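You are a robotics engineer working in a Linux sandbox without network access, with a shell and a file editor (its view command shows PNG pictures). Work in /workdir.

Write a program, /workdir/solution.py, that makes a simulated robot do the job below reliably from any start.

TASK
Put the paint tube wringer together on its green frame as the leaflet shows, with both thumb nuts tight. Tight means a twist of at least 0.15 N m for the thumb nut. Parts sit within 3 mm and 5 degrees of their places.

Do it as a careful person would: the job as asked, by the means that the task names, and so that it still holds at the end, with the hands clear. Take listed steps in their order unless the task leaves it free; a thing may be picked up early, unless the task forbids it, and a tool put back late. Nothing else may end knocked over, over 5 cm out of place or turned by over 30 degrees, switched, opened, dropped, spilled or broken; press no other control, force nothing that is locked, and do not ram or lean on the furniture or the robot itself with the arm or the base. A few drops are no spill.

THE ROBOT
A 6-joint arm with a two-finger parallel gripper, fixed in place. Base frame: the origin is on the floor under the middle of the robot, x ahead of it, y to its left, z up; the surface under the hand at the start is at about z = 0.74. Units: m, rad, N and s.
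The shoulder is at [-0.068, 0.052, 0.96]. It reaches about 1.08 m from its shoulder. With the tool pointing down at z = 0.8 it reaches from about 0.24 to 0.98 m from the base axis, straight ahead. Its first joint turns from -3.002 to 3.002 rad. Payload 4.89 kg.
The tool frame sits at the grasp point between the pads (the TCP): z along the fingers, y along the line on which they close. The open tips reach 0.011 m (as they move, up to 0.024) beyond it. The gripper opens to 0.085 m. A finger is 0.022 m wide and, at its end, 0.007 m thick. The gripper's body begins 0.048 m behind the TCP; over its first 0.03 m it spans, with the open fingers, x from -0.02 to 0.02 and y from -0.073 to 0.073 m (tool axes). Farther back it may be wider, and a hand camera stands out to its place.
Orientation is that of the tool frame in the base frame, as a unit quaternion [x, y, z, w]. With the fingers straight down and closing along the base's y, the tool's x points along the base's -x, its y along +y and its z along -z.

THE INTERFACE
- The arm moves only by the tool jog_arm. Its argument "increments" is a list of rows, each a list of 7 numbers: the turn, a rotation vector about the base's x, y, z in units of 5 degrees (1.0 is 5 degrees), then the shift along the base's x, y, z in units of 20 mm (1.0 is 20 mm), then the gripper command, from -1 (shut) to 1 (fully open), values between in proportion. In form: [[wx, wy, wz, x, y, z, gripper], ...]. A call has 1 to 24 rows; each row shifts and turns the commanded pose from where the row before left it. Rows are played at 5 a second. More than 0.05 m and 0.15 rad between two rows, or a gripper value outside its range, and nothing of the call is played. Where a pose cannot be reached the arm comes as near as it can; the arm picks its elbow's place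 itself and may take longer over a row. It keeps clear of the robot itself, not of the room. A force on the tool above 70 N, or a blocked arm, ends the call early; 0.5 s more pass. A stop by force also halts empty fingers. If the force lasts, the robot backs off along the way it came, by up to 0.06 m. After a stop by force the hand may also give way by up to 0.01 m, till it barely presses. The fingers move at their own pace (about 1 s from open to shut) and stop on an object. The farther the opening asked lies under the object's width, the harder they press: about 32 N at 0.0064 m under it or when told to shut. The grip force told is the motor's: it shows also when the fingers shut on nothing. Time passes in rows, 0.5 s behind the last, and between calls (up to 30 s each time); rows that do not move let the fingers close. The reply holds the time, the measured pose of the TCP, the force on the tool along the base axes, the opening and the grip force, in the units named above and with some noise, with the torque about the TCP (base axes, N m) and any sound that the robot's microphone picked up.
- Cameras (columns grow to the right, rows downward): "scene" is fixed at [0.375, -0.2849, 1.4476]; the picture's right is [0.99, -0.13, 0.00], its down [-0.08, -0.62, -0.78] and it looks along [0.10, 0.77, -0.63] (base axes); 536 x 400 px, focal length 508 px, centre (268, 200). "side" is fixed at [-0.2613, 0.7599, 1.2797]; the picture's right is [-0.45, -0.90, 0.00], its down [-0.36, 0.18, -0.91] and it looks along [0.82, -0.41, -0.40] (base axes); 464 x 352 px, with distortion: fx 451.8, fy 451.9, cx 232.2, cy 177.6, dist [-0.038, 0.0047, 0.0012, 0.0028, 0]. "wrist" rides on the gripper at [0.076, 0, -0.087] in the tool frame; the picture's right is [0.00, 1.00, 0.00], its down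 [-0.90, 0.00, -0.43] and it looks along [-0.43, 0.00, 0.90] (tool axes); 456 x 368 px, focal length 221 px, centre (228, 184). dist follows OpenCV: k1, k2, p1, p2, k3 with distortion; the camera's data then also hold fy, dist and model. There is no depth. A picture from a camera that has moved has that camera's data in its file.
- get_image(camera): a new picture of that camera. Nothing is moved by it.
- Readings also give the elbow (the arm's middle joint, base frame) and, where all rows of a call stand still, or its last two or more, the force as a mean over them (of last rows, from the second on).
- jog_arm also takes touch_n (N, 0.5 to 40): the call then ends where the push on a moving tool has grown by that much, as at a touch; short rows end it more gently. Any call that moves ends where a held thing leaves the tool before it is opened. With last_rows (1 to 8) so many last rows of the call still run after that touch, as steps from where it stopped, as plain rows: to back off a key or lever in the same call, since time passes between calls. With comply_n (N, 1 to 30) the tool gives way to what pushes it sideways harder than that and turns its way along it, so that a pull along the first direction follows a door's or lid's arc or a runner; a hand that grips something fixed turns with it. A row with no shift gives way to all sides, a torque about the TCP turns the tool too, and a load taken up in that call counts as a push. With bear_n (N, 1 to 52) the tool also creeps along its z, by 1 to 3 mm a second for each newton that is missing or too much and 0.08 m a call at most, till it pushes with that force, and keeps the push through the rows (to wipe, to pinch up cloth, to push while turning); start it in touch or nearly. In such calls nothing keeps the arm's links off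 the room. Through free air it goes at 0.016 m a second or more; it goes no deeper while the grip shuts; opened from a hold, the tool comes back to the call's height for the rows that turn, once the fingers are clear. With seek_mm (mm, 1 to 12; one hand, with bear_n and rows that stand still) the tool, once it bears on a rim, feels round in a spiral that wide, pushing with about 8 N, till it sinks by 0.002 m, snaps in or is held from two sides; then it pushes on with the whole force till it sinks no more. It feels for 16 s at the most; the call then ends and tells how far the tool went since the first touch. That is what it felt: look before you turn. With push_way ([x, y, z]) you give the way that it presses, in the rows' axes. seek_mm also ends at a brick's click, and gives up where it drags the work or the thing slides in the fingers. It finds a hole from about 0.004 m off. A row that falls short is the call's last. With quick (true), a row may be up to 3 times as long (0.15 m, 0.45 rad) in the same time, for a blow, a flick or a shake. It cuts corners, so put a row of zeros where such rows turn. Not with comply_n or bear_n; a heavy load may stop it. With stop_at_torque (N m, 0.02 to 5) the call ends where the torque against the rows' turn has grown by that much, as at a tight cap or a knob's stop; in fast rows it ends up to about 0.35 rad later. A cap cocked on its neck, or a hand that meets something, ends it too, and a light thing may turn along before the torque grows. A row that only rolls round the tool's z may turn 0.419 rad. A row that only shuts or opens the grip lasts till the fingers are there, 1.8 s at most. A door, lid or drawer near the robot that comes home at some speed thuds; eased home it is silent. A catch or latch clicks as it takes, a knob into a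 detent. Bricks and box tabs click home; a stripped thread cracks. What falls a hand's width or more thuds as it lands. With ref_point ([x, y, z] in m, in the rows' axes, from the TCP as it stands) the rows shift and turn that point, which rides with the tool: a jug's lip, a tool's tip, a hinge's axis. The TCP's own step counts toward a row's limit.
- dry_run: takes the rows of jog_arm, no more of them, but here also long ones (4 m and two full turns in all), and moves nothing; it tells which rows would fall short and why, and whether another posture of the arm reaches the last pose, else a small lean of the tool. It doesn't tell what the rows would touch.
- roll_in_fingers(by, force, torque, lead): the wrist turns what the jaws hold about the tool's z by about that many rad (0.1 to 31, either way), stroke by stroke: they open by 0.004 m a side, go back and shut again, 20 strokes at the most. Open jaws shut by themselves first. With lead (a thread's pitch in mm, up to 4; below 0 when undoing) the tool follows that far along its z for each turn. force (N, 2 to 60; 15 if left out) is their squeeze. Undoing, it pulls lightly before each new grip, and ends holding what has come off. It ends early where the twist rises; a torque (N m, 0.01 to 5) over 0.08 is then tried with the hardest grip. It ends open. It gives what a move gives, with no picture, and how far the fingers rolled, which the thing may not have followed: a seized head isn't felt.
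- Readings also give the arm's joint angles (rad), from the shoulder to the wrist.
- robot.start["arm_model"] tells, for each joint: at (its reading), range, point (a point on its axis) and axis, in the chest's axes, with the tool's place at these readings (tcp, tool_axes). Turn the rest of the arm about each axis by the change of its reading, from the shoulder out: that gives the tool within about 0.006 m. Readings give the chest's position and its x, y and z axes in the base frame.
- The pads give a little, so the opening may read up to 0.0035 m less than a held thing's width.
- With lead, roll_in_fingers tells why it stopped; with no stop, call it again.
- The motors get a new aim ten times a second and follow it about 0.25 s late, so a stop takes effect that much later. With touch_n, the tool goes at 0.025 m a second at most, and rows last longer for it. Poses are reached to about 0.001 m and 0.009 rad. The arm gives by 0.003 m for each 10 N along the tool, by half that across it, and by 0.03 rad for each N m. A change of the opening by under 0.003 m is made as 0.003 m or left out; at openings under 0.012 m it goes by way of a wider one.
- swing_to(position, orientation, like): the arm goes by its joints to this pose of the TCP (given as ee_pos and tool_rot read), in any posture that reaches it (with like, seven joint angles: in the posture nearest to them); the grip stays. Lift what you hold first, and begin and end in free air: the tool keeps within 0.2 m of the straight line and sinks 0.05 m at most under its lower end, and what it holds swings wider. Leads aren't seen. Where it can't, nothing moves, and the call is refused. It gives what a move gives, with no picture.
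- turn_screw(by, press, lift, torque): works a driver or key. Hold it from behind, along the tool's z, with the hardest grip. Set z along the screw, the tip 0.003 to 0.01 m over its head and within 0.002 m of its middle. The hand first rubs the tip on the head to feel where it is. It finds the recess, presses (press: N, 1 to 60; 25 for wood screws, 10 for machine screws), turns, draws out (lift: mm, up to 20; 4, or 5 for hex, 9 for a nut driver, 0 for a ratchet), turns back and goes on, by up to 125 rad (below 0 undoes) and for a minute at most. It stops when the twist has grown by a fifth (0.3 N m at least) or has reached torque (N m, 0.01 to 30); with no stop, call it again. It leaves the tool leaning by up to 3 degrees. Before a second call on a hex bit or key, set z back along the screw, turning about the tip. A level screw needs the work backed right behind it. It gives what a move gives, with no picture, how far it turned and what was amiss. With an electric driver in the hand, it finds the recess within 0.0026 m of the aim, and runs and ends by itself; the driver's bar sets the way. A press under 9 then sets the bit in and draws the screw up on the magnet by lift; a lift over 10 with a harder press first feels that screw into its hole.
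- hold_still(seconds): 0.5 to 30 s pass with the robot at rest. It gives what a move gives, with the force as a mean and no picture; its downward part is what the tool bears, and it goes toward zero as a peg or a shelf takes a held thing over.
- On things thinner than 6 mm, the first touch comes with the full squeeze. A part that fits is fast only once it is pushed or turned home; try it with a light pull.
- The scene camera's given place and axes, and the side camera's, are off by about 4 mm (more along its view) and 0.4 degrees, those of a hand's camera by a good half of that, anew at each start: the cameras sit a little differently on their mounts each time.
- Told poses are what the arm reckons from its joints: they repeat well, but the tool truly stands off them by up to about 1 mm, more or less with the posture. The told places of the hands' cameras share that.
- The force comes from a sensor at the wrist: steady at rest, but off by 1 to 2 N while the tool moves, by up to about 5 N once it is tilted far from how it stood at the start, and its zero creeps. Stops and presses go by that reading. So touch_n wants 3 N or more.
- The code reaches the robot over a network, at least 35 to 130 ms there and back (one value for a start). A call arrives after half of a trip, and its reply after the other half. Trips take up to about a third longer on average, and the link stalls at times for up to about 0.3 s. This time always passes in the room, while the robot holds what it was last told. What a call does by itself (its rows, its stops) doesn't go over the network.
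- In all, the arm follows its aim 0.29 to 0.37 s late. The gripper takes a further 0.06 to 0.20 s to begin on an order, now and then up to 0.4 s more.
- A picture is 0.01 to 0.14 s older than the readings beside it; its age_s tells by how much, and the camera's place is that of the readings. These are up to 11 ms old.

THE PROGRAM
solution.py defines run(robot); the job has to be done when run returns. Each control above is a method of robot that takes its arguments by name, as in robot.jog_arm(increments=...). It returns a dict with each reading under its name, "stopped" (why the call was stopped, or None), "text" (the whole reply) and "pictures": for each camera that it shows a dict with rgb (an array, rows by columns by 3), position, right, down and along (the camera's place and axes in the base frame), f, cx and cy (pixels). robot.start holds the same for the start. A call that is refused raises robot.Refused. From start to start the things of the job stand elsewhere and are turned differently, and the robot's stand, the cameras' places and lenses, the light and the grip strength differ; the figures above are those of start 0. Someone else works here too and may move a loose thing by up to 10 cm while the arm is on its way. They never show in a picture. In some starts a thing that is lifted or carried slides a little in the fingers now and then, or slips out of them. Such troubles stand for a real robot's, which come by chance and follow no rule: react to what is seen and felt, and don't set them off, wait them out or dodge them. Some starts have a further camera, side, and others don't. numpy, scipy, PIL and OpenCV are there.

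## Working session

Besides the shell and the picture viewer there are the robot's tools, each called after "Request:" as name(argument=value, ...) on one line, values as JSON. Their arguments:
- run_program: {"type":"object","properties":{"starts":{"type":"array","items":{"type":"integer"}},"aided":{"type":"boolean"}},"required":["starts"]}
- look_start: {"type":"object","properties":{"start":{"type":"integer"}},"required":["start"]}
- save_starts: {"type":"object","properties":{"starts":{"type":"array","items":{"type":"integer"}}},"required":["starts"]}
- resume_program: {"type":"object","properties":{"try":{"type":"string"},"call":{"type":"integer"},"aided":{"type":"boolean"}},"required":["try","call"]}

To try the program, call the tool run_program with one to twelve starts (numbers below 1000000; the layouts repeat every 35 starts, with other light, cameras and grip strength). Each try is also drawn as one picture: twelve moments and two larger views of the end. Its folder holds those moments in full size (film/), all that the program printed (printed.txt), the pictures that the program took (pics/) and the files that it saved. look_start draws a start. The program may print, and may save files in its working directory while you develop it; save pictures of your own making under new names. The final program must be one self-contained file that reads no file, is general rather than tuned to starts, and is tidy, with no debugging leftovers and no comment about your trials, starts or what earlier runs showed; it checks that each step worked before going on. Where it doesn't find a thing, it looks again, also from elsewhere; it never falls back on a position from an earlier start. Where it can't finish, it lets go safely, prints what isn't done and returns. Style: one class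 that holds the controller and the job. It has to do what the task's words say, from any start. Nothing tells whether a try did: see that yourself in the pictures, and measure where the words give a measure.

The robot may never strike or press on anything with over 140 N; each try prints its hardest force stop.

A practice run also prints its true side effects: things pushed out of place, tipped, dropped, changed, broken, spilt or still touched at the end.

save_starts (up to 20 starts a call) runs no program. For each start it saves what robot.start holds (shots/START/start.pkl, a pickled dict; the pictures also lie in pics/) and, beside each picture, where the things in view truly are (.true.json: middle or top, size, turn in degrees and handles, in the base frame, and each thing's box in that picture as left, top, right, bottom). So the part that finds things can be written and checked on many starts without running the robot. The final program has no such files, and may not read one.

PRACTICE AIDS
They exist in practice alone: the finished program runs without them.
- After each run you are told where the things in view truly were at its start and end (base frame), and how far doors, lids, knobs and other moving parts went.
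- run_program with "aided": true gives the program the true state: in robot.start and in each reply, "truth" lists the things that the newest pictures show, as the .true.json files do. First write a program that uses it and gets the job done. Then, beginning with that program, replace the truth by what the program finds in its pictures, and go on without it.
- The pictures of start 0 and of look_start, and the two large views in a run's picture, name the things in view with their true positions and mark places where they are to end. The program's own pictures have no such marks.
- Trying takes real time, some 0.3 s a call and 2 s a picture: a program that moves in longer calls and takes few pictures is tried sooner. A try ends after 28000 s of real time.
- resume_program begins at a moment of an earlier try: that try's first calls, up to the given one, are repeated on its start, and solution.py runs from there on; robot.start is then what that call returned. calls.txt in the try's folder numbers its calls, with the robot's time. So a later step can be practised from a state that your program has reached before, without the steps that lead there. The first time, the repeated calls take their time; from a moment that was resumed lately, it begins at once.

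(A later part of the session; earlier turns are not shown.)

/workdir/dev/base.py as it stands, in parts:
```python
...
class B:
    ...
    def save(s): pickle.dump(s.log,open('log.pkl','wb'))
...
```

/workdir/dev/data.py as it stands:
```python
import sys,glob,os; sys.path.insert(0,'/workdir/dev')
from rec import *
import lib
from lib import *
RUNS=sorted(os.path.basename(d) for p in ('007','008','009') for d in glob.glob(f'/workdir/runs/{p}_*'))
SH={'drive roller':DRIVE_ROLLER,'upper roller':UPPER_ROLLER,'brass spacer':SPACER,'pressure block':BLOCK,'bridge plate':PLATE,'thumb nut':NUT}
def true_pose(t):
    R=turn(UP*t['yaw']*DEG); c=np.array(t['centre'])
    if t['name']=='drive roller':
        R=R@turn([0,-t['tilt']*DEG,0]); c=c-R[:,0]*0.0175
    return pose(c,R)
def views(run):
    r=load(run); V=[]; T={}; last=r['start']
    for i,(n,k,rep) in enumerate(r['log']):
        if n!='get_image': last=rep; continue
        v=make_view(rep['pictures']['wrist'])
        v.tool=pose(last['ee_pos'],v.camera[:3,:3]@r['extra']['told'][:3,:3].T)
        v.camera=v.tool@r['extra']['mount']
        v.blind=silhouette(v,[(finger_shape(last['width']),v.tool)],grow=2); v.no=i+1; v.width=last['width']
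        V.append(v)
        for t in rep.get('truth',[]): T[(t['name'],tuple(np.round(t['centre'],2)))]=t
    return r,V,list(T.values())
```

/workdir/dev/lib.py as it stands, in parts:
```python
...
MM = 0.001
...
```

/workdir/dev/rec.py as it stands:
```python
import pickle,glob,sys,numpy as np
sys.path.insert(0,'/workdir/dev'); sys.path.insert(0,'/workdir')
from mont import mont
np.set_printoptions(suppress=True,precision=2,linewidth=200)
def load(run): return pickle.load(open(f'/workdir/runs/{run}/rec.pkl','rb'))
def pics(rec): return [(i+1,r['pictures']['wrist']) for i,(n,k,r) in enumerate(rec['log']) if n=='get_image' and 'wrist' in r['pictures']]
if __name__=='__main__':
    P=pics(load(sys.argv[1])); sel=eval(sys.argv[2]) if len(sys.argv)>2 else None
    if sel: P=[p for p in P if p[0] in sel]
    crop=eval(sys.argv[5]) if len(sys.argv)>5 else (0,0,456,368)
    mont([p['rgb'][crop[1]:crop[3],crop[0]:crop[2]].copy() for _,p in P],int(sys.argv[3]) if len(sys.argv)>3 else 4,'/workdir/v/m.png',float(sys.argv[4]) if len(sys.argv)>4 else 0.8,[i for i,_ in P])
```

Request:
run_program(starts=[141,147,154,170], aided=true)

```text
start 141: the program ran to its end; ended at 1843 s after 596 calls; force stops 0; side effects: none; picture: runs/028_start141/film.png
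truly, at the start (base frame, m): drive roller middle [0.716, 0.297, 0.757], turned -149.0 degrees; upper roller middle [0.498, 0.403, 0.753], turned 156.0 degrees; brass spacer middle [0.539, 0.651, 0.746], turned -36.0 degrees; pressure block middle [0.476, 0.79, 0.747], turned 111.0 degrees; brass spacer middle [0.493, 0.602, 0.746], turned -64.0 degrees; pressure block middle [0.441, 0.625, 0.747], turned 154.0 degrees; bridge plate middle [0.526, 0.494, 0.745], turned 137.0 degrees; thumb nut middle [0.425, 0.572, 0.748], turned -114.0 degrees; thumb nut middle [0.325, 0.626, 0.748], turned -27.0 degrees; teal colour block middle [0.272, 0.81, 0.748], turned -39.0 degrees
truly, at the end (base frame, m): drive roller middle [0.655, 0.575, 0.782], turned -45.0 degrees; upper roller middle [0.643, 0.588, 0.81], turned 135.0 degrees; brass spacer middle [0.612, 0.619, 0.796], turned -45.0 degrees; pressure block middle [0.675, 0.555, 0.825], turned 135.0 degrees; brass spacer middle [0.676, 0.555, 0.796], turned -45.0 degrees; pressure block middle [0.611, 0.619, 0.825], turned -45.0 degrees; bridge plate middle [0.644, 0.588, 0.838], turned -45.0 degrees; thumb nut middle [0.599, 0.606, 0.851], turned -99.0 degrees; thumb nut middle [0.688, 0.568, 0.851], turned -68.0 degrees; leaflet middle [0.735, 0.797, 0.873], turned -31.0 degrees; roller rest middle [0.778, 0.438, 0.753], turned -45.0 degrees

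start 147: the program ran to its end; ended at 1634 s after 569 calls; force stops 0; side effects: none; picture: runs/028_start147/film.png
truly, at the start (base frame, m): drive roller middle [0.727, 0.274, 0.757], turned -131.0 degrees; upper roller middle [0.571, 0.389, 0.753], turned -176.0 degrees; brass spacer middle [0.485, 0.522, 0.746], turned -133.0 degrees; pressure block middle [0.53, 0.452, 0.747], turned 21.0 degrees; brass spacer middle [0.396, 0.426, 0.746], turned 48.0 degrees; pressure block middle [0.512, 0.327, 0.747], turned -120.0 degrees; bridge plate middle [0.749, 0.544, 0.745], turned -41.0 degrees; thumb nut middle [0.492, 0.666, 0.748], turned 8.0 degrees; thumb nut middle [0.387, 0.534, 0.748], turned 64.0 degrees
truly, at the end (base frame, m): drive roller middle [0.621, 0.539, 0.782], turned -45.0 degrees; upper roller middle [0.607, 0.553, 0.81], turned 135.0 degrees; brass spacer middle [0.576, 0.584, 0.796], turned -45.0 degrees; pressure block middle [0.576, 0.584, 0.825], turned -45.0 degrees; brass spacer middle [0.64, 0.519, 0.796], turned -45.0 degrees; pressure block middle [0.64, 0.52, 0.825], turned -45.0 degrees; bridge plate middle [0.609, 0.552, 0.838], turned -45.0 degrees; thumb nut middle [0.564, 0.571, 0.851], turned 55.0 degrees; thumb nut middle [0.653, 0.532, 0.851], turned 17.0 degrees; roller rest middle [0.742, 0.403, 0.753], turned -45.0 degrees; leaflet middle [0.875, 0.679, 0.873], turned -41.0 degrees

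start 154: the program ran to its end; ended at 3745 s after 1280 calls; force stops 0; side effects: none; picture: runs/028_start154/film.png
truly, at the start (base frame, m): drive roller middle [0.533, -0.66, 0.757], turned 85.0 degrees; upper roller middle [0.673, -0.336, 0.753], turned -79.0 degrees; brass spacer middle [0.571, -0.241, 0.746], turned -176.0 degrees; pressure block middle [0.575, -0.315, 0.747], turned -9.0 degrees; brass spacer middle [0.447, -0.457, 0.746], turned -138.0 degrees; pressure block middle [0.797, -0.288, 0.747], turned -30.0 degrees; bridge plate middle [0.874, -0.303, 0.745], turned -91.0 degrees; thumb nut middle [0.757, -0.437, 0.748], turned 123.0 degrees; thumb nut middle [0.543, -0.415, 0.748], turned -141.0 degrees; teal colour block middle [0.565, -0.07, 0.748], turned -84.0 degrees; red colour block middle [0.65, -0.07, 0.748], turned -84.0 degrees; knurled knob middle [0.555, 0.04, 0.748], turned -90.0 degrees; pink colour block middle [0.735, -0.07, 0.748], turned -97.0 degrees; yellow colour block middle [0.82, -0.07, 0.748], turned -87.0 degrees
truly, at the end (base frame, m): drive roller middle [0.67, -0.508, 0.782], turned -90.0 degrees; upper roller middle [0.67, -0.489, 0.81], turned -90.0 degrees; brass spacer middle [0.67, -0.536, 0.796], turned 90.0 degrees; pressure block middle [0.67, -0.445, 0.825], turned 90.0 degrees; brass spacer middle [0.67, -0.445, 0.796], turned -90.0 degrees; pressure block middle [0.67, -0.535, 0.825], turned -90.0 degrees; bridge plate middle [0.67, -0.49, 0.838], turned -90.0 degrees; thumb nut middle [0.652, -0.445, 0.851], turned -64.0 degrees; thumb nut middle [0.688, -0.535, 0.851], turned 159.0 degrees; leaflet middle [0.915, -0.608, 0.873], turned -87.0 degrees; roller rest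 middle [0.66, -0.69, 0.753], turned -90.0 degrees

start 170: the program ran to its end; ended at 547 s after 198 calls; force stops 0; side effects: none; picture: runs/028_start170/film.png
truly, at the start (base frame, m): drive roller middle [0.998, 0.039, 0.757], turned 114.0 degrees; upper roller middle [0.815, -0.072, 0.763], turned 128.0 degrees; brass spacer middle [0.827, 0.077, 0.746], turned -138.0 degrees; pressure block middle [0.726, 0.103, 0.747], turned -100.0 degrees; brass spacer middle [0.884, -0.149, 0.746], turned -179.0 degrees; pressure block middle [0.995, -0.125, 0.747], turned 168.0 degrees; bridge plate middle [0.79, -0.11, 0.745], turned -93.0 degrees; thumb nut middle [0.897, 0.126, 0.748], turned -152.0 degrees; thumb nut middle [0.777, 0.127, 0.748], turned 87.0 degrees
truly, at the end (base frame, m): drive roller middle [0.92, -0.057, 0.782], turned -90.0 degrees; upper roller middle [0.815, -0.072, 0.763], turned 128.0 degrees; brass spacer middle [0.92, 0.005, 0.796], turned -90.0 degrees; pressure block middle [0.726, 0.103, 0.747], turned -100.0 degrees; brass spacer middle [0.679, 0.03, 0.746], turned -108.0 degrees; pressure block middle [0.995, -0.125, 0.747], turned 168.0 degrees; bridge plate middle [0.79, -0.11, 0.745], turned -93.0 degrees; thumb nut middle [0.897, 0.126, 0.748], turned -152.0 degrees; thumb nut middle [0.777, 0.127, 0.748], turned 87.0 degrees; pink colour block middle [0.985, 0.38, 0.748], turned -97.0 degrees; yellow colour block middle [1.07, 0.38, 0.748], turned -87.0 degrees; red colour block middle [0.9, 0.38, 0.748], turned -84.0 degrees; teal colour block middle [0.815, 0.38, 0.748], turned -84.0 degrees; wheel disc middle [0.96, 0.57, 0.773], turned -90.0 degrees; knurled knob middle [0.805, 0.49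, 0.748], turned -90.0 degrees; leaflet middle [1.229, 0.57, 0.873], turned -90.0 degrees
```

```bash
cd /workdir/dev; python3 summ.py 028 | cut -c1-400; for s in 154 170; do grep "\] clear\|\] measured\|\] inject\|\] parking\|\] drag\|\] aside\|\] inspect\|Not done\|Error" ../runs/028_start$s/notes.txt | grep -v "inspect.* 0\.[4-9][0-9]*$" | sed 's/  */ /g; s/ x\[.*| err/ err/; s/ 0.0 0.0$//; s/ yaw -*[0-9]*//' | cut -c1-130; echo; done
```

```text
== 028_start141 grips 21 parks 4 inspects 16 lost 8 drags 0 | dri0.3 bra-0.7 bra-0.4 upp0.0 pre-1.3 pre-1.3 bri0.4 thu-0.5 thu0.1 ['[596] cpu 399']
== 028_start147 grips 18 parks 3 inspects 17 lost 6 drags 0 | dri0.9 bra0.0 bra-0.2 upp0.3 pre-0.8 pre-0.9 bri0.6 thu-1.5 thu-0.2 ['[569] cpu 308']
== 028_start154 grips 32 parks 9 inspects 60 lost 9 drags 1 | dri9.7 dri10.4 dri7.0 dri27.7 dri33.4 dri49.3 dri2.2 bra43.1 bra0.1 bra42.0 bra-0.8 upp-0.2 pre17.5 pre2.2 pre14.4 pre14.2 pre14.3 pre13.0 pre14.0 pre-0.9 bri22.1 bri-0.2 thu-0.1 thu-1.1 ['[1280] cpu 1069']
== 028_start170 grips 5 parks 1 inspects 7 lost 2 drags 0 | dri0.3 bra-0.5 ["[197] Not done, as the brass spacer lies where the hand can't get at it: brass spacer, upper roller, pressure block, pressure block, bridge plate, thumb nut, thumb nut", '[198] cpu 208']
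[38] inspect drive roller [ 184. -138. 15.] 0.37
[52] inspect drive roller [ 184. -138. 11.] 0.35
[52] measured drive roller [ 187.2 -139.9 15.4] err [ 0.5 -2.4 0.6] tilt 4 vs 3,3 0.37
[90] parking 0 2 1
[103] inspect drive roller [ 145. -227. 15.] 0.36
[117] inspect drive roller [ 150. -227. 11.] 0.37
[117] measured drive roller [ 146.4 -226.8 15.6] err [0.2 0.2 0.8] tilt 8 vs 3,3 0.37
[155] parking 0 -1 1
[167] inspect drive roller [ 144. -228. 16.] 0.37
[181] inspect drive roller [ 149. -223. 11.] 0.39
[181] measured drive roller [ 142.8 -224.4 15.1] err [ 0.5 -0.2 0.3] tilt 12 vs 3,3 0.39
[212] inspect drive roller [ 25. -115. 6.] 0.33
[220] inspect drive roller [-15. -25. 21.] 0.1
[228] inspect drive roller [120. -85. 6.] 0.34
[228] measured drive roller [ 21.1 -114. 15.8] err [ 0.5 -0.4 1. ] tilt 135 vs 3,3 0.34
[263] measured brass spacer [ -33.8 -223.5 6.9] err [ 0.5 -2.1 1.9] tilt 0 vs 0,0 0.46
[273] inject brass spacer [ 8. -14. 135.]
[296] inspect brass spacer [ 65. -140. 6.] 0.39
[304] inspect brass spacer [ 55. -15. 56.] 0.09
[304] measured brass spacer [ 67.8 -143. 11.9] err [-0.6 -0.3 3.9] tilt 90 vs 89,90 0.39
[311] parking 0 -55 1
[337] inspect brass spacer [ 23. -127. 6.] 0.39
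[337] measured brass spacer [ 23.6 -130.3 7.6] err [-0.1 -1. 2.6] tilt 180 vs 0,0 0.4
[352] inspect brass spacer [ 23. -130. 8.] 0.35
[366] inspect brass spacer [ 13. -120. 11.] 0.0
[366] measured brass spacer [ 14.4 -117.7 6.1] err [ 0.5 -2.9 1.1] tilt 180 vs 0,0 0.35
[376] inspect brass spacer [ 14. -118. 6.] 0.0
[397] measured brass spacer [ -45.8 -193.8 6.2] err [ 0.1 -1.9 1.3] tilt 180 vs 0,0 0.44
[420] measured brass spacer [ -44.6 -194.4 6.1] err [ 0.5 -2.1 1.1] tilt 180 vs 0,0 0.41
[457] inject brass spacer [-11. -15. 135.]
[480] inspect brass spacer [ -65. -170. 6.] 0.39
[488] measured brass spacer [ -61.2 -166.6 5.9] err [ 1.2 -2.5 0.9] tilt 180 vs 0,0 0.4
[522] measured upper roller [-155.2 3.3 13.4] err [ 0.8 -0.7 1.5] tilt 0 vs 0,0 0.43
[550] inspect pressure block [-178. -93. 7.] 0.37
[564] inspect pressure block [-178. -98. 11.] 0.35
[564] measured pressure block [-176.5 -94.8 6.9] err [ 0.6 -0.8 0.9] tilt 0 vs 0,0 0.37
[574] inject pressure block [ 8. -21. 140.]
[590] inspect pressure block [-158. -89. 6.] 0.35
[598] inspect pressure block [ -3. -40. 26.] 0.12
[598] measured pressure block [-160. -87.6 9.5] err [ 0.8 -1.3 3.5] tilt 0 vs 0,0 0.35
[633] measured pressure block [-203.2 126.7 10.5] err [-0.1 -0.2 4.5] tilt 0 vs 0,180 0.41
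[648] measured pressure block [-200.8 131.4 10.6] err [ 0.7 -0.6 4.7] tilt 0 vs 0,0 0.42
[677] measured pressure block [-208.4 119.3 9.8] err [ 0.6 -1.1 3.8] tilt 0 vs 0,180 0.43
[687] inject pressure block [ 6. 21. 140.]
[710] measured pressure block [-66.8 116.9 12.9] err [ 0.7 -0.6 4.9] tilt 90 vs 89,90 0.44
[717] parking 1 0 1
[729] inspect pressure block [-168. 84. 13.] 0.34
[743] inspect pressure block [-168. 84. 6.] 0.37
[743] measured pressure block [-166.5 83.3 10.9] err [-0.2 -0.1 2.9] tilt 90 vs -89,90 0.37
[750] parking 0 -55 1
[762] inspect pressure block [-193. 60. 9.] 0.32
[776] inspect pressure block [-188. 60. 6.] 0.33
[784] inspect pressure block [-53. -15. 106.] 0.23
[784] measured pressure block [-190.3 58.7 9.8] err [ 0.1 -0.4 3.9] tilt 0 vs 0,0 0.33
[799] inspect pressure block [-190. 58. 10.] 0.35
[813] inspect pressure block [-200. 68. 11.] 0.33
[813] measured pressure block [-198.3 69.4 10.4] err [-0.3 -0.3 4.4] tilt 0 vs 0,179 0.35
[813] drag pressure block [-198.3 69.4 10.4] err [-0.3 -0.3 4.4] tilt 0 vs 0,179 way [-0.5 -0.86 0. ] tilt 0
[816] dragged None [-41. 24. -5.] [2.1, -1.5, 8.1]
[825] inspect pressure block [-218. 37. 10.] 0.32
[839] inspect pressure block [-223. 32. 6.] 0.34
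[847] inspect pressure block [-58. -19. 116.] 0.19
[847] measured pressure block [-222.9 28.8 12.4] err [ 0. -0.9 6.4] tilt 0 vs 0,0 0.34
[862] inspect pressure block [-223. 27. 12.] 0.31
[876] inspect pressure block [-218. 27. 6.] 0.35
[884] inspect pressure block [-64. -18. 131.] 0.15
[884] measured pressure block [-220.1 26.7 7.1] err [ 0.9 -1.8 1.1] tilt 0 vs 0,0 0.35
[958] measured bridge plate [ 0.6 0.6 96.8] err [ 1.7 -2.5 -0.2] tilt 0 vs 0,0 0.46
[966] inspect thumb nut [-54. 84. 8.] 0.34
[987] inspect thumb nut [-55. 85. 6.] 0.39
[987] measured thumb nut [-52.8 87.7 7.9] err [ 1.6 -1.7 0.9] tilt 0 vs 0,0 0.39
[1016] measured thumb nut [-52.4 86.4 8.1] err [ 0.2 -1.2 1.1] tilt 0 vs 0,0 0.41
[1026] inject thumb nut [ 11. -34. 150.]
[1049] inspect thumb nut [ 35. -105. 6.] 0.38
[1057] measured thumb nut [ 31.9 -109.6 6.1] err [-1.3 0.7 -0.9] tilt 180 vs -10,10 0.43
[1064] parking 0 10 1
[1090] measured thumb nut [ 27.1 -130.8 7.8] x[-0.07 -1. -0. ] z[ 0. 0. -1.] measured 0.4
[1097] parking 1 -55 1
[1109] measured thumb nut [ 3.1 -177.7 12.8] err [ 0.4 -1.8 0.8] tilt 90 vs -90,89 0.41
[1116] parking 0 -55 1
[1128] inspect thumb nut [ -24. -204. 9.] 0.39
[1142] measured thumb nut [ -21.6 -203.9 8. ] err [ 0.1 -2.2 1. ] tilt 0 vs 0,0 0.4
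[1182] inspect thumb nut [ -78. -125. 8.] 0.39
[1196] inspect thumb nut [ -78. -125. 6.] 0.39
[1196] measured thumb nut [ -75.5 -126.7 8. ] err [ 1.1 -1.9 1. ] tilt 0 vs 0,0 0.39
[1227] inspect thumb nut [ -65. -115. 6.] 0.38
[1235] inspect thumb nut [ 0. -20. 16.] 0.0
[1235] measured thumb nut [ -64.1 -112.7 11.6] err [ 0.1 -1.3 4.7] tilt 0 vs -9,9 0.38
[1242] parking 0 -10 1
[1254] measured thumb nut [ -70.4 -134.1 6.8] err [ 1.7 -3.1 -0.2] tilt 0 vs 0,0 0.41

[34] measured drive roller [-63.5 85.2 15.7] err [0. 0.5 0.1] tilt 4 vs 3,3 0.56
[41] parking 0 21 1
[53] measured drive roller [-334.9 -133. 15.5] err [-0.5 0.6 -0. ] tilt 8 vs 3,3 0.54
[87] inject brass spacer [ -8. -19. 135.]
[110] measured brass spacer [ -61.4 -115.6 5.7] err [ 0.4 0.2 -0. ] tilt 180 vs 0,0 0.66
[137] inject brass spacer [ 10. -17. 135.]
[160] inspect brass spacer [ 5. -20. 16.] 0.0
[181] inspect brass spacer [-405. 130. 6.] 0.29
[189] inspect brass spacer [-435. 155. 6.] 0.3
[197] inspect brass spacer [-455. 175. 6.] 0.35
[197] measured brass spacer [-440.3 168.1 13.6] err [167.7 395.5 -42.1] tilt 180 vs 19,145 0.35
[197] Not done, as the brass spacer lies where the hand can't get at it: brass spacer, upper roller, pressure block, pressure bloc
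```

```bash
cd /workdir/dev && head -24 ../runs/028_start154/notes.txt | sed 's/  */ /g' | cut -c1-170; grep -h "\] frame \[" ../runs/02[1-8]*/notes.txt | awk '{for(i=1;i<=NF;i++) if($i=="share") printf "%s ",$(i+1)}'; python3 - <<'E'
from data import *
r=load('028_start154')
for n,k,rep in r['log'][:16]:
    if n=='get_image':
        p=rep['pictures']['wrist']; print({k:(np.round(v,4) if k!='rgb' else v.shape) for k,v in p.items() if k in ('f','fy','cx','cy','dist','age_s','rgb')},p.get('model')); break
print(np.round(r['extra']['told'][:3,3]/MM,1))
P=[rep['pictures']['wrist']['rgb'] for n,k,rep in r['log'][:16] if n=='get_image']
from PIL import Image
Image.fromarray(np.vstack([np.hstack(P[1:4]),np.hstack(P[4:7])])).save('../v/m.png')
E
```

```text
[6] frame match 0.73 0.69
[18] label [0.05 0.81]
[18] frame [ 671.1 -491.9 741. ] -89.76 share 0.45 mount [ 77.41 0.65 -91.61] [-0.04 0.14 -0.12]
[30] found drive roller [ 184.3 -138.2 15.5] x[-0.99 0.09 0.07] z[ 0.07 -0.01 1. ] doubtful | err [2.1 0.6 0.7] yaw 0 tilt 4 vs 3,3 0.35
[30] found upper roller [-155.6 4.3 10.4] x[ 0.98 0.2 -0.01] z[0.01 0. 1. ] doubtful | err [ 1.8 -0.3 -1.6] yaw 0 tilt 0 vs 0,0 0.35
[30] found bridge plate [-187.9 205.4 4.9] x[ 1. -0.02 0. ] z[0. 0. 1.] seen | err [ 1.7 -0.2 0.9] yaw 0 tilt 0 vs 0,0 0.56
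[30] found brass spacer [-250.9 -96.2 6.1] x[-0.07 1. 0. ] z[0. 0. 1.] seen | err [ 2.9 -0.4 1.1] yaw 0 tilt 0 vs 0,0 0.58
[30] found pressure block [-177.8 -92.7 7.1] x[0.15 0.99 0. ] z[0. 0. 1.] doubtful | err [2.6 0.4 1.1] yaw 0 tilt 0 vs 0,0 0.45
[30] found pressure block [-203.8 129. 6.9] x[0.49 0.87 0. ] z[0. 0. 1.] doubtful | err [2.2 0.4 0.9] yaw 0 tilt 0 vs 0,0 0.41
[30] found thumb nut [ -78.1 -125. 7.9] x[ 0. 1. -0.] z[0. 0. 1.] doubtful | err [2.8 0.6 1. ] yaw -39 tilt 0 vs 0,0 0.38
[30] found brass spacer [ -36. -220.8 5.8] x[-0.68 0.74 0. ] z[0. 0. 1.] doubtful | err [3.1 0.1 0.8] yaw 0 tilt 0 vs 0,0 0.36
[30] found thumb nut [-53.6 84.3 8. ] x[ 0. 1. -0.] z[0. 0. 1.] doubtful | err [-1.8 -1. 1. ] yaw -33 tilt 0 vs 0,0 0.31
[38] place drive roller [ 0.002 -0.003 0.011] 0.161
[38] fits drive roller [0.37 0.32]
[38] inspect drive roller [ 184. -138. 15.] 0.37
[44] place drive roller [0. 0. 0.011] 0.129
[44] place drive roller [0.005 0.1 0.006] 0.036
[52] place drive roller [ 0.002 -0.003 0.011] 0.156
[52] fits drive roller [0.35 0.28]
[52] inspect drive roller [ 184. -138. 11.] 0.35
[52] measured drive roller [ 187.2 -139.9 15.4] x[-0.99 0.09 0.07] z[ 0.07 -0.01 1. ] measured | err [ 0.5 -2.4 0.6] yaw 0 tilt 4 vs 3,3 0.37 0.0 0.0
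[52] grip drive roller 5 tilt 1 regrips 0 gap 13.3 width 0.027
[54] sight drive roller 0.59 [-2.6 -0.8 0. ] 0
[56] down [-0.7 0.2 0.4] [0.4, 0.1, 0.2]
0.76 0.74 0.77 0.75 0.76 0.77 0.75 0.8 0.75 0.78 0.69 0.75 0.74 0.73 0.73 0.69 0.8 0.64 0.61 0.75 0.69 0.76 0.78 0.7 0.75 0.73 0.75 0.73 0.71 0.77 0.45 0.77 {'f': np.float64(221.3), 'cx': np.float64(228.0), 'cy': np.float64(184.0), 'age_s': np.float64(0.029), 'rgb': (368, 456, 3)} None
[ 74.4   0.  -86.7]
```

View /workdir/v/m.png

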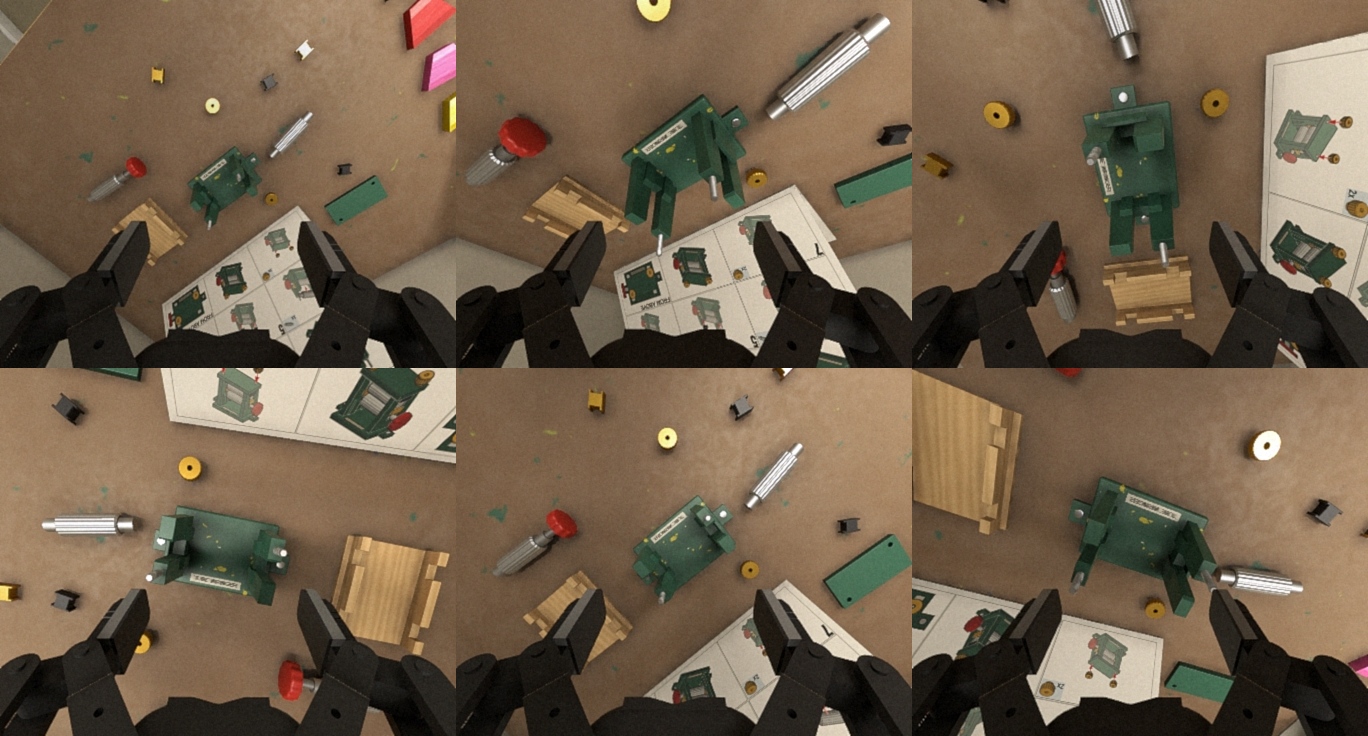

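```bash
cd /workdir && wc -l src/*.py && cat build.sh && cat src/a_geom.py
```

```text
  390 src/a_geom.py
  359 src/b_view.py
  255 src/c_ctrl.py
  567 src/d_job.py
  110 src/z_dev.py
 1681 total
cd /workdir
cat src/a_geom.py src/b_view.py src/c_ctrl.py src/d_job.py > dev/lib.py
(cat dev/lib.py; echo "INJECT = ${1:-None}"; echo "CHECK = ${2:-False}"; echo "SPOT = ${3:-None}"; echo "NOWAY = ${4:-False}"; cat src/z_dev.py) > solution.py
python3 -c "import solution"
"""Assembles the paint tube wringer on its frame, guided by the hand camera and by touch."""

from itertools import product
from types import SimpleNamespace

import cv2
import numpy as np
from scipy.ndimage import gaussian_filter
from scipy.spatial import ConvexHull
from scipy.spatial.transform import Rotation

MM = 0.001
DEG = np.pi / 180
TABLE_HEIGHT = 0.74
UP = np.array([0.0, 0.0, 1.0])
FINGERS_DOWN = np.diag([-1.0, 1.0, -1.0])
FULL_OPENING = 85 * MM
LEANS = (-56 * DEG, 36 * DEG)


# Poses are 4 x 4 matrices.

def pose(position=(0, 0, 0), rotation=None):
    matrix = np.eye(4)
    matrix[:3, 3] = position
    if rotation is not None:
        matrix[:3, :3] = rotation
    return matrix


def turn(vector):
    return Rotation.from_rotvec(np.array(vector, float)).as_matrix()


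def turn_vector(rotation):
    return Rotation.from_matrix(rotation).as_rotvec()


def inverse(matrix):
    return pose(-matrix[:3, 3] @ matrix[:3, :3], matrix[:3, :3].T)


def moved(matrix, shift, vector=(0, 0, 0)):
    """The pose shifted, and turned about its own origin, in the outer axes."""
    return pose(matrix[:3, 3] + shift, turn(vector) @ matrix[:3, :3])


def carry(matrix, points):
    return np.asarray(points, float) @ matrix[:3, :3].T + matrix[:3, 3]


def unit(vectors):
    return vectors / np.maximum(np.linalg.norm(vectors, axis=-1, keepdims=True), 1e-12)


def apart(first, second):
    return np.linalg.norm(first[:3, 3] - second[:3, 3])


def turned_apart(first, second):
    return np.linalg.norm(turn_vector(first[:3, :3] @ second[:3, :3].T))


def tilt(tool):
    return np.arccos(np.clip(-tool[2, 2], -1, 1))


def backed(tool, distance):
    return tool @ pose((0, 0, -distance))


def bearing(vector):
    return np.arctan2(vector[1], vector[0])


def swing(start, end):
    """The shortest rotation vector that takes one direction to another."""
    normal = np.cross(start, end)
    return unit(normal) * np.arctan2(np.linalg.norm(normal), start @ end)


def hand_axes(heading, lean=0.0):
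    """Fingers down, leaning towards the heading; the camera trails and looks that way too."""
    return turn(UP * heading) @ turn([0, -lean, 0]) @ FINGERS_DOWN


def grid(*axes):
    return np.stack(np.meshgrid(*axes, indexing="ij"), axis=-1)


# A shape has lines (edges to look for), tubes (round walls), convex solids and a rough colour.

def shape(lines=(), hulls=(), tubes=(), spacing=1.5, tone="any"):
    """Builds a shape in metres from line ends, corner clouds and (start, end, radius) in mm."""
    points, tangents = [np.zeros((0, 3))], [np.zeros((0, 3))]
    for start, end in np.array(lines, float).reshape(-1, 2, 3):
        points.append(dotted(start, end, spacing))
        tangents.append(np.tile(unit(end - start), (len(points[-1]), 1)))
    corners = [np.array(hull, float) * MM for hull in hulls]
    return SimpleNamespace(
        points=np.vstack(points) * MM, tangents=np.vstack(tangents), corners=corners,
        solids=[np.unique(ConvexHull(c).equations.round(7), axis=0) for c in corners],
        tubes=[(np.array(a) * MM, np.array(b) * MM, radius * MM) for a, b, radius in tubes],
        radius=np.linalg.norm(np.vstack(corners), axis=1).max(), spacing=spacing * MM, tone=tone)


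def dotted(start, end, spacing):
    count = max(1, round(np.linalg.norm(end - start) / spacing))
    return start + np.outer((np.arange(count) + 0.5) / count, end - start)


def layer(outline, level, axis=2):
    return np.insert(np.array(outline, float), axis, level, axis=1)


def rim(outline, level, axis=2):
    corners = layer(outline, level, axis)
    return list(zip(corners, np.roll(corners, -1, axis=0)))


def prism(outline, low, high, axis=2):
    return np.vstack([layer(outline, low, axis), layer(outline, high, axis)])


def prism_lines(outline, low, high, axis=2):
    sides = zip(layer(outline, low, axis), layer(outline, high, axis))
    return rim(outline, low, axis) + rim(outline, high, axis) + list(sides)


def oblong(x0, x1, y0, y1):
    return [(x0, y0), (x1, y0), (x1, y1), (x0, y1)]


def ring(radius, centre=(0, 0), count=32):
    angles = np.arange(count) * 2 * np.pi / count
    return np.c_[np.cos(angles), np.sin(angles)] * radius + centre


def frame_shape():
    """The frame: x runs along the rollers towards the knob, y away from the label."""
    base, stop = oblong(-61.7, 61.7, -44.7, 44.7), oblong(-55.8, -52.5, -19.9, 19.9)
    cheek = [(8.5, 12), (35.9, 12), (27.9, 92), (10.4, 92), (8.5, 89.2)]
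    upright = cheek[1:] + [(8.5, 33.8), (-8.5, 33.8)] + [(-y, z) for y, z in cheek[:0:-1]]
    lines = prism_lines(base, 0, 12) + prism_lines(stop, 12, 46.8)
    hulls, tubes = [prism(base, 0, 12), prism(stop, 12, 46.8)], []
    for side in (-1, 1):
        inner, outer, stud = side * 39.15, side * 50.85, (side * 45, side * 18)
        guide = [(inner, 12), (side * 35.3, 12), (side * 35.3, 41.7), (inner, 47.8)]
        tab = oblong(side * 61.7, side * 81.9, -11.8, 11.8)
        lines += prism_lines(upright, inner, outer, 0) + prism_lines(tab, 0, 7.4)
        lines += rim(ring(4.3, (side * 72, 0), 16), 9.8) + rim(ring(2.9, stud, 12), 113.3)
        hulls += [prism(oblong(inner, outer, -9, 9), 12, 33.8), prism(tab, 0, 7.4),
                  prism(ring(2.9, stud, 8), 92, 113.5)]
        tubes.append(((*stud, 92), (*stud, 112), 2.9))
        for half in (-1, 1):
            lines += prism_lines(guide, half * 8.5, half * 22.2, 1)
            hulls += [prism([(half * y, z) for y, z in cheek], inner, outer, 0),
                      prism(guide, half * 8.5, half * 22.2, 1)]
    return shape(lines, hulls, tubes, 2.0, "green")


def turned_shape(sections, axis, tone, lines=(), spacing=2.0):
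    """A round part from its sections (start, end, radius) along one axis."""
    lines, hulls, tubes = list(lines), [], []
    for start, end, radius in sections:
        circle = ring(radius, count=int(8 + 2 * radius))
        lines += rim(circle, start, axis) + rim(circle, end, axis)
        hulls.append(prism(circle, start, end, axis))
        tubes.append((np.eye(3)[axis] * start, np.eye(3)[axis] * end, radius))
    return shape(lines, hulls, tubes, spacing, tone)


def slider_shape(height, tone):
    """An H-shaped block: its flanges face along x and straddle an upright."""
    half = [(9.2, -11.9), (9.2, 11.9), (6.7, 11.9), (6.7, 7.6), (-6.7, 7.6), (-6.7, 11.9)]
    boxes = oblong(-9.2, -6.7, -11.9, 11.9), oblong(6.7, 9.2, -11.9, 11.9), oblong(-9, 9, -7.6, 7.6)
    return shape(prism_lines(half + [(-x, -y) for x, y in half], -height / 2, height / 2),
                 [prism(box, -height / 2, height / 2) for box in boxes], spacing=1.0, tone=tone)


def plate_shape():
    outline = oblong(-57.7, 57.7, -27.7, 27.7)
    holes = [line for side, level in product((-1, 1), (-5, 4.8))
             for line in rim(ring(3.7, (side * 45, side * 18), 24), level)]
    return shape(prism_lines(outline, -5, 4.8) + holes, [prism(outline, -5, 4.8)], spacing=2.0, tone="green")


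def rest_shape():
    """The wooden roller rest: a board with two notched rails."""
    board = oblong(-55, 55, -60, 60)
    hulls, lines = [prism(board, 0, 6)], prism_lines(board, 0, 6)
    rail = [(-60, 6), (60, 6), (60, 26), (43, 26), (43, 16), (25, 16), (25, 26)]
    for side in (-1, 1):
        hulls.append(prism(oblong(side * 39, side * 49, -60, 60), 6, 26))
        lines += prism_lines(rail + [(-y, z) for y, z in rail[:1:-1]], side * 39, side * 49, 0)
    return shape(lines, hulls, spacing=3.0, tone="wood")


FRAME, ROLLER_REST = frame_shape(), rest_shape()
LEAFLET = shape(hulls=[prism([(-7, 0), (186, 0), (128, 266)], -212, 212, 0)])
LEAFLET_FOOT = shape(hulls=[prism(oblong(-210, 210, -7, 7), 0, 1)])
TABLE_TOP = shape(hulls=[prism(oblong(-900, 900, -900, 900), -100, 0)])
BENCH_END = shape(hulls=[prism(oblong(450, 600, -600, 600), 0, 500)])
KNOB = turned_shape([(71.5, 84.5, 20.5)], 0, "red")
ROLLER_SECTIONS = [(-33.8, 33.8, 13.3), (-50.4, -33.8, 7.9), (33.8, 50.4, 7.9)]
DRIVE_ROLLER = turned_shape(ROLLER_SECTIONS + [(50.4, 71.5, 5), (71.5, 84.5, 20.5)], 0, "grey")
UPPER_ROLLER = turned_shape(ROLLER_SECTIONS, 0, "grey")
SPACER, BLOCK, PLATE = slider_shape(12, "yellow"), slider_shape(14, "grey"), plate_shape()
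NUT = turned_shape([(-2.5, 7.8, 12.8), (-8, -2.5, 8)], 2, "yellow",
                   rim(ring(3, count=16), 7.8) + rim(ring(3, count=16), -8), spacing=1.5)


def tip_reach(opening):
    """How far the finger tips stand beyond the tool's centre at an opening."""
    return np.sqrt((57.5 * MM) ** 2 - (opening / 2 - 5.7 * MM) ** 2) - 33 * MM


def finger_shape(opening):
    """The pads and the linkage behind them, in the tool's axes."""
    gap, tip = opening / 2 / MM, tip_reach(opening) / MM
    pad = [(gap, tip + 0.3), (gap + 7.5, tip + 0.3), (gap + 7.5, tip - 38), (gap, tip - 38)]
    back = [(gap + 7, tip - 15), (gap + 15, tip - 22), (gap + 16, tip - 38), (gap + 7, tip - 38)]
    link = [(gap, tip - 38), (gap + 30, tip - 40), (74, -80), (6, -80)]
    hulls = [prism(oblong(-30, 33, -45, 45), -100, -61.5)]
    for side in (-1, 1):
        for outline, half in ((pad, 11.3), (back, 9), (link, 21)):
            hulls.append(prism([(side * y, z) for y, z in outline], -half, half, 0))
    return shape(hulls=hulls)


def tip_corners(opening):
    return np.array(list(product((-11 * MM, 11 * MM), (-opening / 2 - 7 * MM, opening / 2 + 7 * MM),
                                 [tip_reach(opening)])))


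def hand_balls(opening):
    """Balls (x, y, z, radius) that fill the fingers, the hand, its camera and the wrist."""
    gap, tip = opening / 2 / MM, tip_reach(opening) / MM
    balls = [(x, gap + 3.5, tip - depth, 3.5) for x in (-8, 0, 8) for depth in (3, 9, 16, 24, 32)]
    for x in (-1, 1):
        balls += [(4 * x, gap + 8, tip - 25, 6), (4 * x, gap + 11, tip - 35, 8)]
        for share in (0, 0.33, 0.67, 1):
            balls += [(14 * x, gap + 7.5 + share * (5.7 - gap), (tip - 44.5) * (1 - share) - 77.5 * share, 6),
                      (6 * x, gap + 25 + share * (36 - gap), (tip - 51) * (1 - share) - 78 * share, 10)]
    balls += [(0, 30, -80, 22)]
    balls += [(x, -y, z, radius) for x, y, z, radius in balls]
    balls += [(0, 0, -82, 24), (0, 0, -110, 42), (82, 0, -100, 27), (58, 0, -128, 20)]
    balls += [(0, 0, -z, 55) for z in (145, 190, 235, 280)]
    return np.array(balls) * MM


def distance_to(model, points):
    """A lower bound of the distance from each point to a shape; below zero inside."""
    return np.min([(points @ planes[:, :3].T + planes[:, 3]).max(axis=1) for planes in model.solids], axis=0)


def gap_to(things, points, limit):
    """The distance from each point to the nearest of the things, up to a limit."""
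    gaps = np.full(len(points), float(limit))
    for model, placing in things:
        near = np.linalg.norm(points - placing[:3, 3], axis=1) < model.radius + limit
        if near.any():
            gaps[near] = np.minimum(gaps[near], distance_to(model, carry(inverse(placing), points[near])))
    return gaps


def first_hit(starts, rays, model):
    """How many of its own lengths each ray runs till it enters the shape; infinite if it misses."""
    result = np.full(len(rays), np.inf)
    for planes in model.solids:
        height = starts @ planes[:, :3].T + planes[:, 3] + 0.15 * MM
        rate = rays @ planes[:, :3].T
        cut = -height / np.where(np.abs(rate) < 1e-9, 1e-9, rate)
        enter = np.where(rate <= -1e-9, cut, 0).max(axis=1, initial=0)
        leave = np.where(rate > -1e-9, cut, np.inf).min(axis=1, initial=np.inf)
        result = np.where(enter < leave, np.minimum(result, enter), result)
    return result


def hidden(points, eye, things):
    """Tells for each point whether one of the things lies between it and the eye."""
    result = np.zeros(len(points), bool)
    for model, placing in things:
        own = carry(inverse(placing), points[~result])
        result[~result] = first_hit(own, carry(inverse(placing), eye) - own, model) < 1
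    return result


def underside(model, placing):
    return carry(placing, np.vstack(model.corners))[:, 2].min()


def skin(model):
    """Points on the edges of a shape and along the sides of its prisms."""
    sides = [np.linspace(*np.split(corners, 2), 7).reshape(-1, 3) for corners in model.corners]
    return np.vstack([model.points[::2]] + sides)


def outline_points(model, eye):
    """Points and tangents of the edges and round walls of a shape, as seen from the eye."""
    points, tangents = [model.points], [model.tangents]
    for start, end, radius in model.tubes:
        axis = unit(end - start)
        out = (eye - start) - axis * ((eye - start) @ axis)
        cosine = radius / max(np.linalg.norm(out), 1e-9)
        for side in (-1, 1) if cosine < 0.9 else ():
            across = side * np.sqrt(1 - cosine ** 2) * np.cross(axis, unit(out))
            points.append(dotted(start, end, model.spacing) + radius * (cosine * unit(out) + across))
            tangents.append(np.tile(axis, (len(points[-1]), 1)))
    return np.vstack(points), np.vstack(tangents)


# The kinds of parts

def turns_about(axis, degrees):
    return [pose(rotation=turn(np.eye(3)[axis] * angle * DEG)) for angle in degrees]


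def make_kind(name, model, coats, seats, flips, spans, attitudes, tips=0, entry=0, give=0, spin=None, offsets=(0,)):
    """A kind of part; lengths are given in mm.

    coats: its colours, each with the shape that bears it. seats: its places on the frame.
    flips: the axes about which a half turn leaves it as it was. spin: its axis, if it is round.
    spans: its width along each axis on which the fingers may close; the first suits the seat.
    attitudes: the ways it lies on a table, each a turn in degrees with the number of times that
    it must be tipped over from there; the first is upright.
    tips, offsets: the level of the finger tips on it, and their places along it.
    entry: how far over its seat it first meets the frame. give: how far short still counts as home.
    """
    spins = [pose()] if spin is None else turns_about(spin, range(0, 360, 10))
    halves = [pose()] + [turns_about(axis, [180])[0] for axis in flips]
    alike = [half @ same for half, same in product(halves, spins)]
    lying = [pose(rotation=turn(np.array(vector) * DEG)) for vector, _ in attitudes]
    return SimpleNamespace(
        name=name, shape=model, coats=coats, seats=[pose(np.array(seat) * MM) for seat in seats],
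        small=model.radius < 0.03, spin=spin, spins=spins, alike=alike,
        spans=[(axis, width * MM) for axis, width in spans],
        attitudes=[moved(placing, -UP * underside(model, placing)) for placing in lying],
        downs=np.array([-(placing @ same)[2, :3] for placing, same in product(lying, alike)]),
        tippings=np.repeat([count for _, count in attitudes], len(alike)),
        tips=tips * MM, offsets=np.array(offsets) * MM, entry=entry * MM, give=give * MM)


UPRIGHT = ((0, 0, 0), 0)
SLIDER_ATTITUDES = [UPRIGHT, ((0, 90, 0), 1), ((90, 0, 0), 1)]
DRIVE = make_kind("drive roller", DRIVE_ROLLER, {"steel": UPPER_ROLLER, "red": KNOB}, [(1, 0, 42)], (),
                  [(1, 27)], [((0, -3.9, 0), 0)], tips=-8, entry=58, give=3.5, spin=0, offsets=(6, 0, -8, 14))
UPPER = make_kind("upper roller", UPPER_ROLLER, {"steel": UPPER_ROLLER}, [(0, 0, 70)], (2,),
                  [(1, 27)], [UPRIGHT], tips=-8, entry=30, give=6, spin=0, offsets=(0, -10, 10))
SPACERS = make_kind("brass spacer", SPACER, {"brass": SPACER}, [(-45, 0, 56), (45, 0, 56)], (0, 1, 2),
                    [(0, 19), (1, 24), (2, 12)], SLIDER_ATTITUDES, tips=0, entry=42, give=7)
BLOCKS = make_kind("pressure block", BLOCK, {"black": BLOCK}, [(-45, 0, 85), (45, 0, 85)], (0, 1, 2),
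                   [(0, 19), (1, 24), (2, 14)], SLIDER_ATTITUDES, tips=-0.5, entry=14, give=6)
BRIDGE = make_kind("bridge plate", PLATE, {"pale green": PLATE}, [(0, 0, 97)], (2,),
                   [(1, 56), (2, 10)], [UPRIGHT, ((0, 90, 0), 1), ((0, 180, 0), 2), ((90, 0, 0), 2)],
                   tips=-3.5, entry=22, give=5, offsets=(0, -12, 12, -24, 24))
NUTS = make_kind("thumb nut", NUT, {"brass": NUT}, [(-45, -18, 117), (45, 18, 117)], (),
                 [(1, 26), (2, 16)], [UPRIGHT, ((0, 90, 0), 1), ((0, 49, 0), 1), ((0, 180, 0), 2)],
                 tips=-4, entry=6, give=3.8, spin=2)
REST = make_kind("roller rest", ROLLER_REST, {"wood": ROLLER_REST}, [], (2,), [], [UPRIGHT])
LEAFLET_ORDER = (DRIVE, SPACERS, UPPER, BLOCKS, BRIDGE, NUTS)
STEPS = [(kind, seat) for kind in LEAFLET_ORDER for seat in kind.seats]
CLOSING_ALONG = hand_axes(np.pi / 2), FINGERS_DOWN, turn([np.pi / 2, 0, 0]) @ FINGERS_DOWN
SWINGS = np.array(turns_about(1, range(0, 360, 5)))[:, :3, :3]


def levelled(kind, placing):
    """A round part's pose, turned about its axis so that its y is level."""
    if kind.spin is None:
        return placing
    axis = placing[:3, kind.spin]
    slope = np.arccos(np.clip(axis[2], -1, 1)) - (np.pi / 2 if kind.spin == 0 else 0)
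    return pose(placing[:3, 3], turn(UP * bearing(axis)) @ turn([0, slope, 0]))


def skew(kind, first, second):
    """How far two poses of a part are turned apart, turns that leave it as it was aside."""
    traces = np.einsum("ij,kij->k", first[:3, :3].T @ second[:3, :3], np.array(kind.alike)[:, :3, :3])
    return np.arccos(np.clip((traces.max() - 1) / 2, -1, 1))


def laying(kind, held):
    """The best way to lay down a part that has this pose in the tool: the tippings left, and the hand's lean."""
    downs = kind.downs @ held[:3, :3].T
    leans = np.arctan2(downs[:, 0], downs[:, 2])
    possible = (np.abs(downs[:, 1]) < 0.22) & (leans > LEANS[0]) & (leans < LEANS[1])
    best = np.where(possible, kind.tippings + np.abs(leans) / 10 + np.abs(downs[:, 1]), np.inf).argmin()
    return (kind.tippings[best], leans[best]) if possible[best] else (3, 0.0)
```

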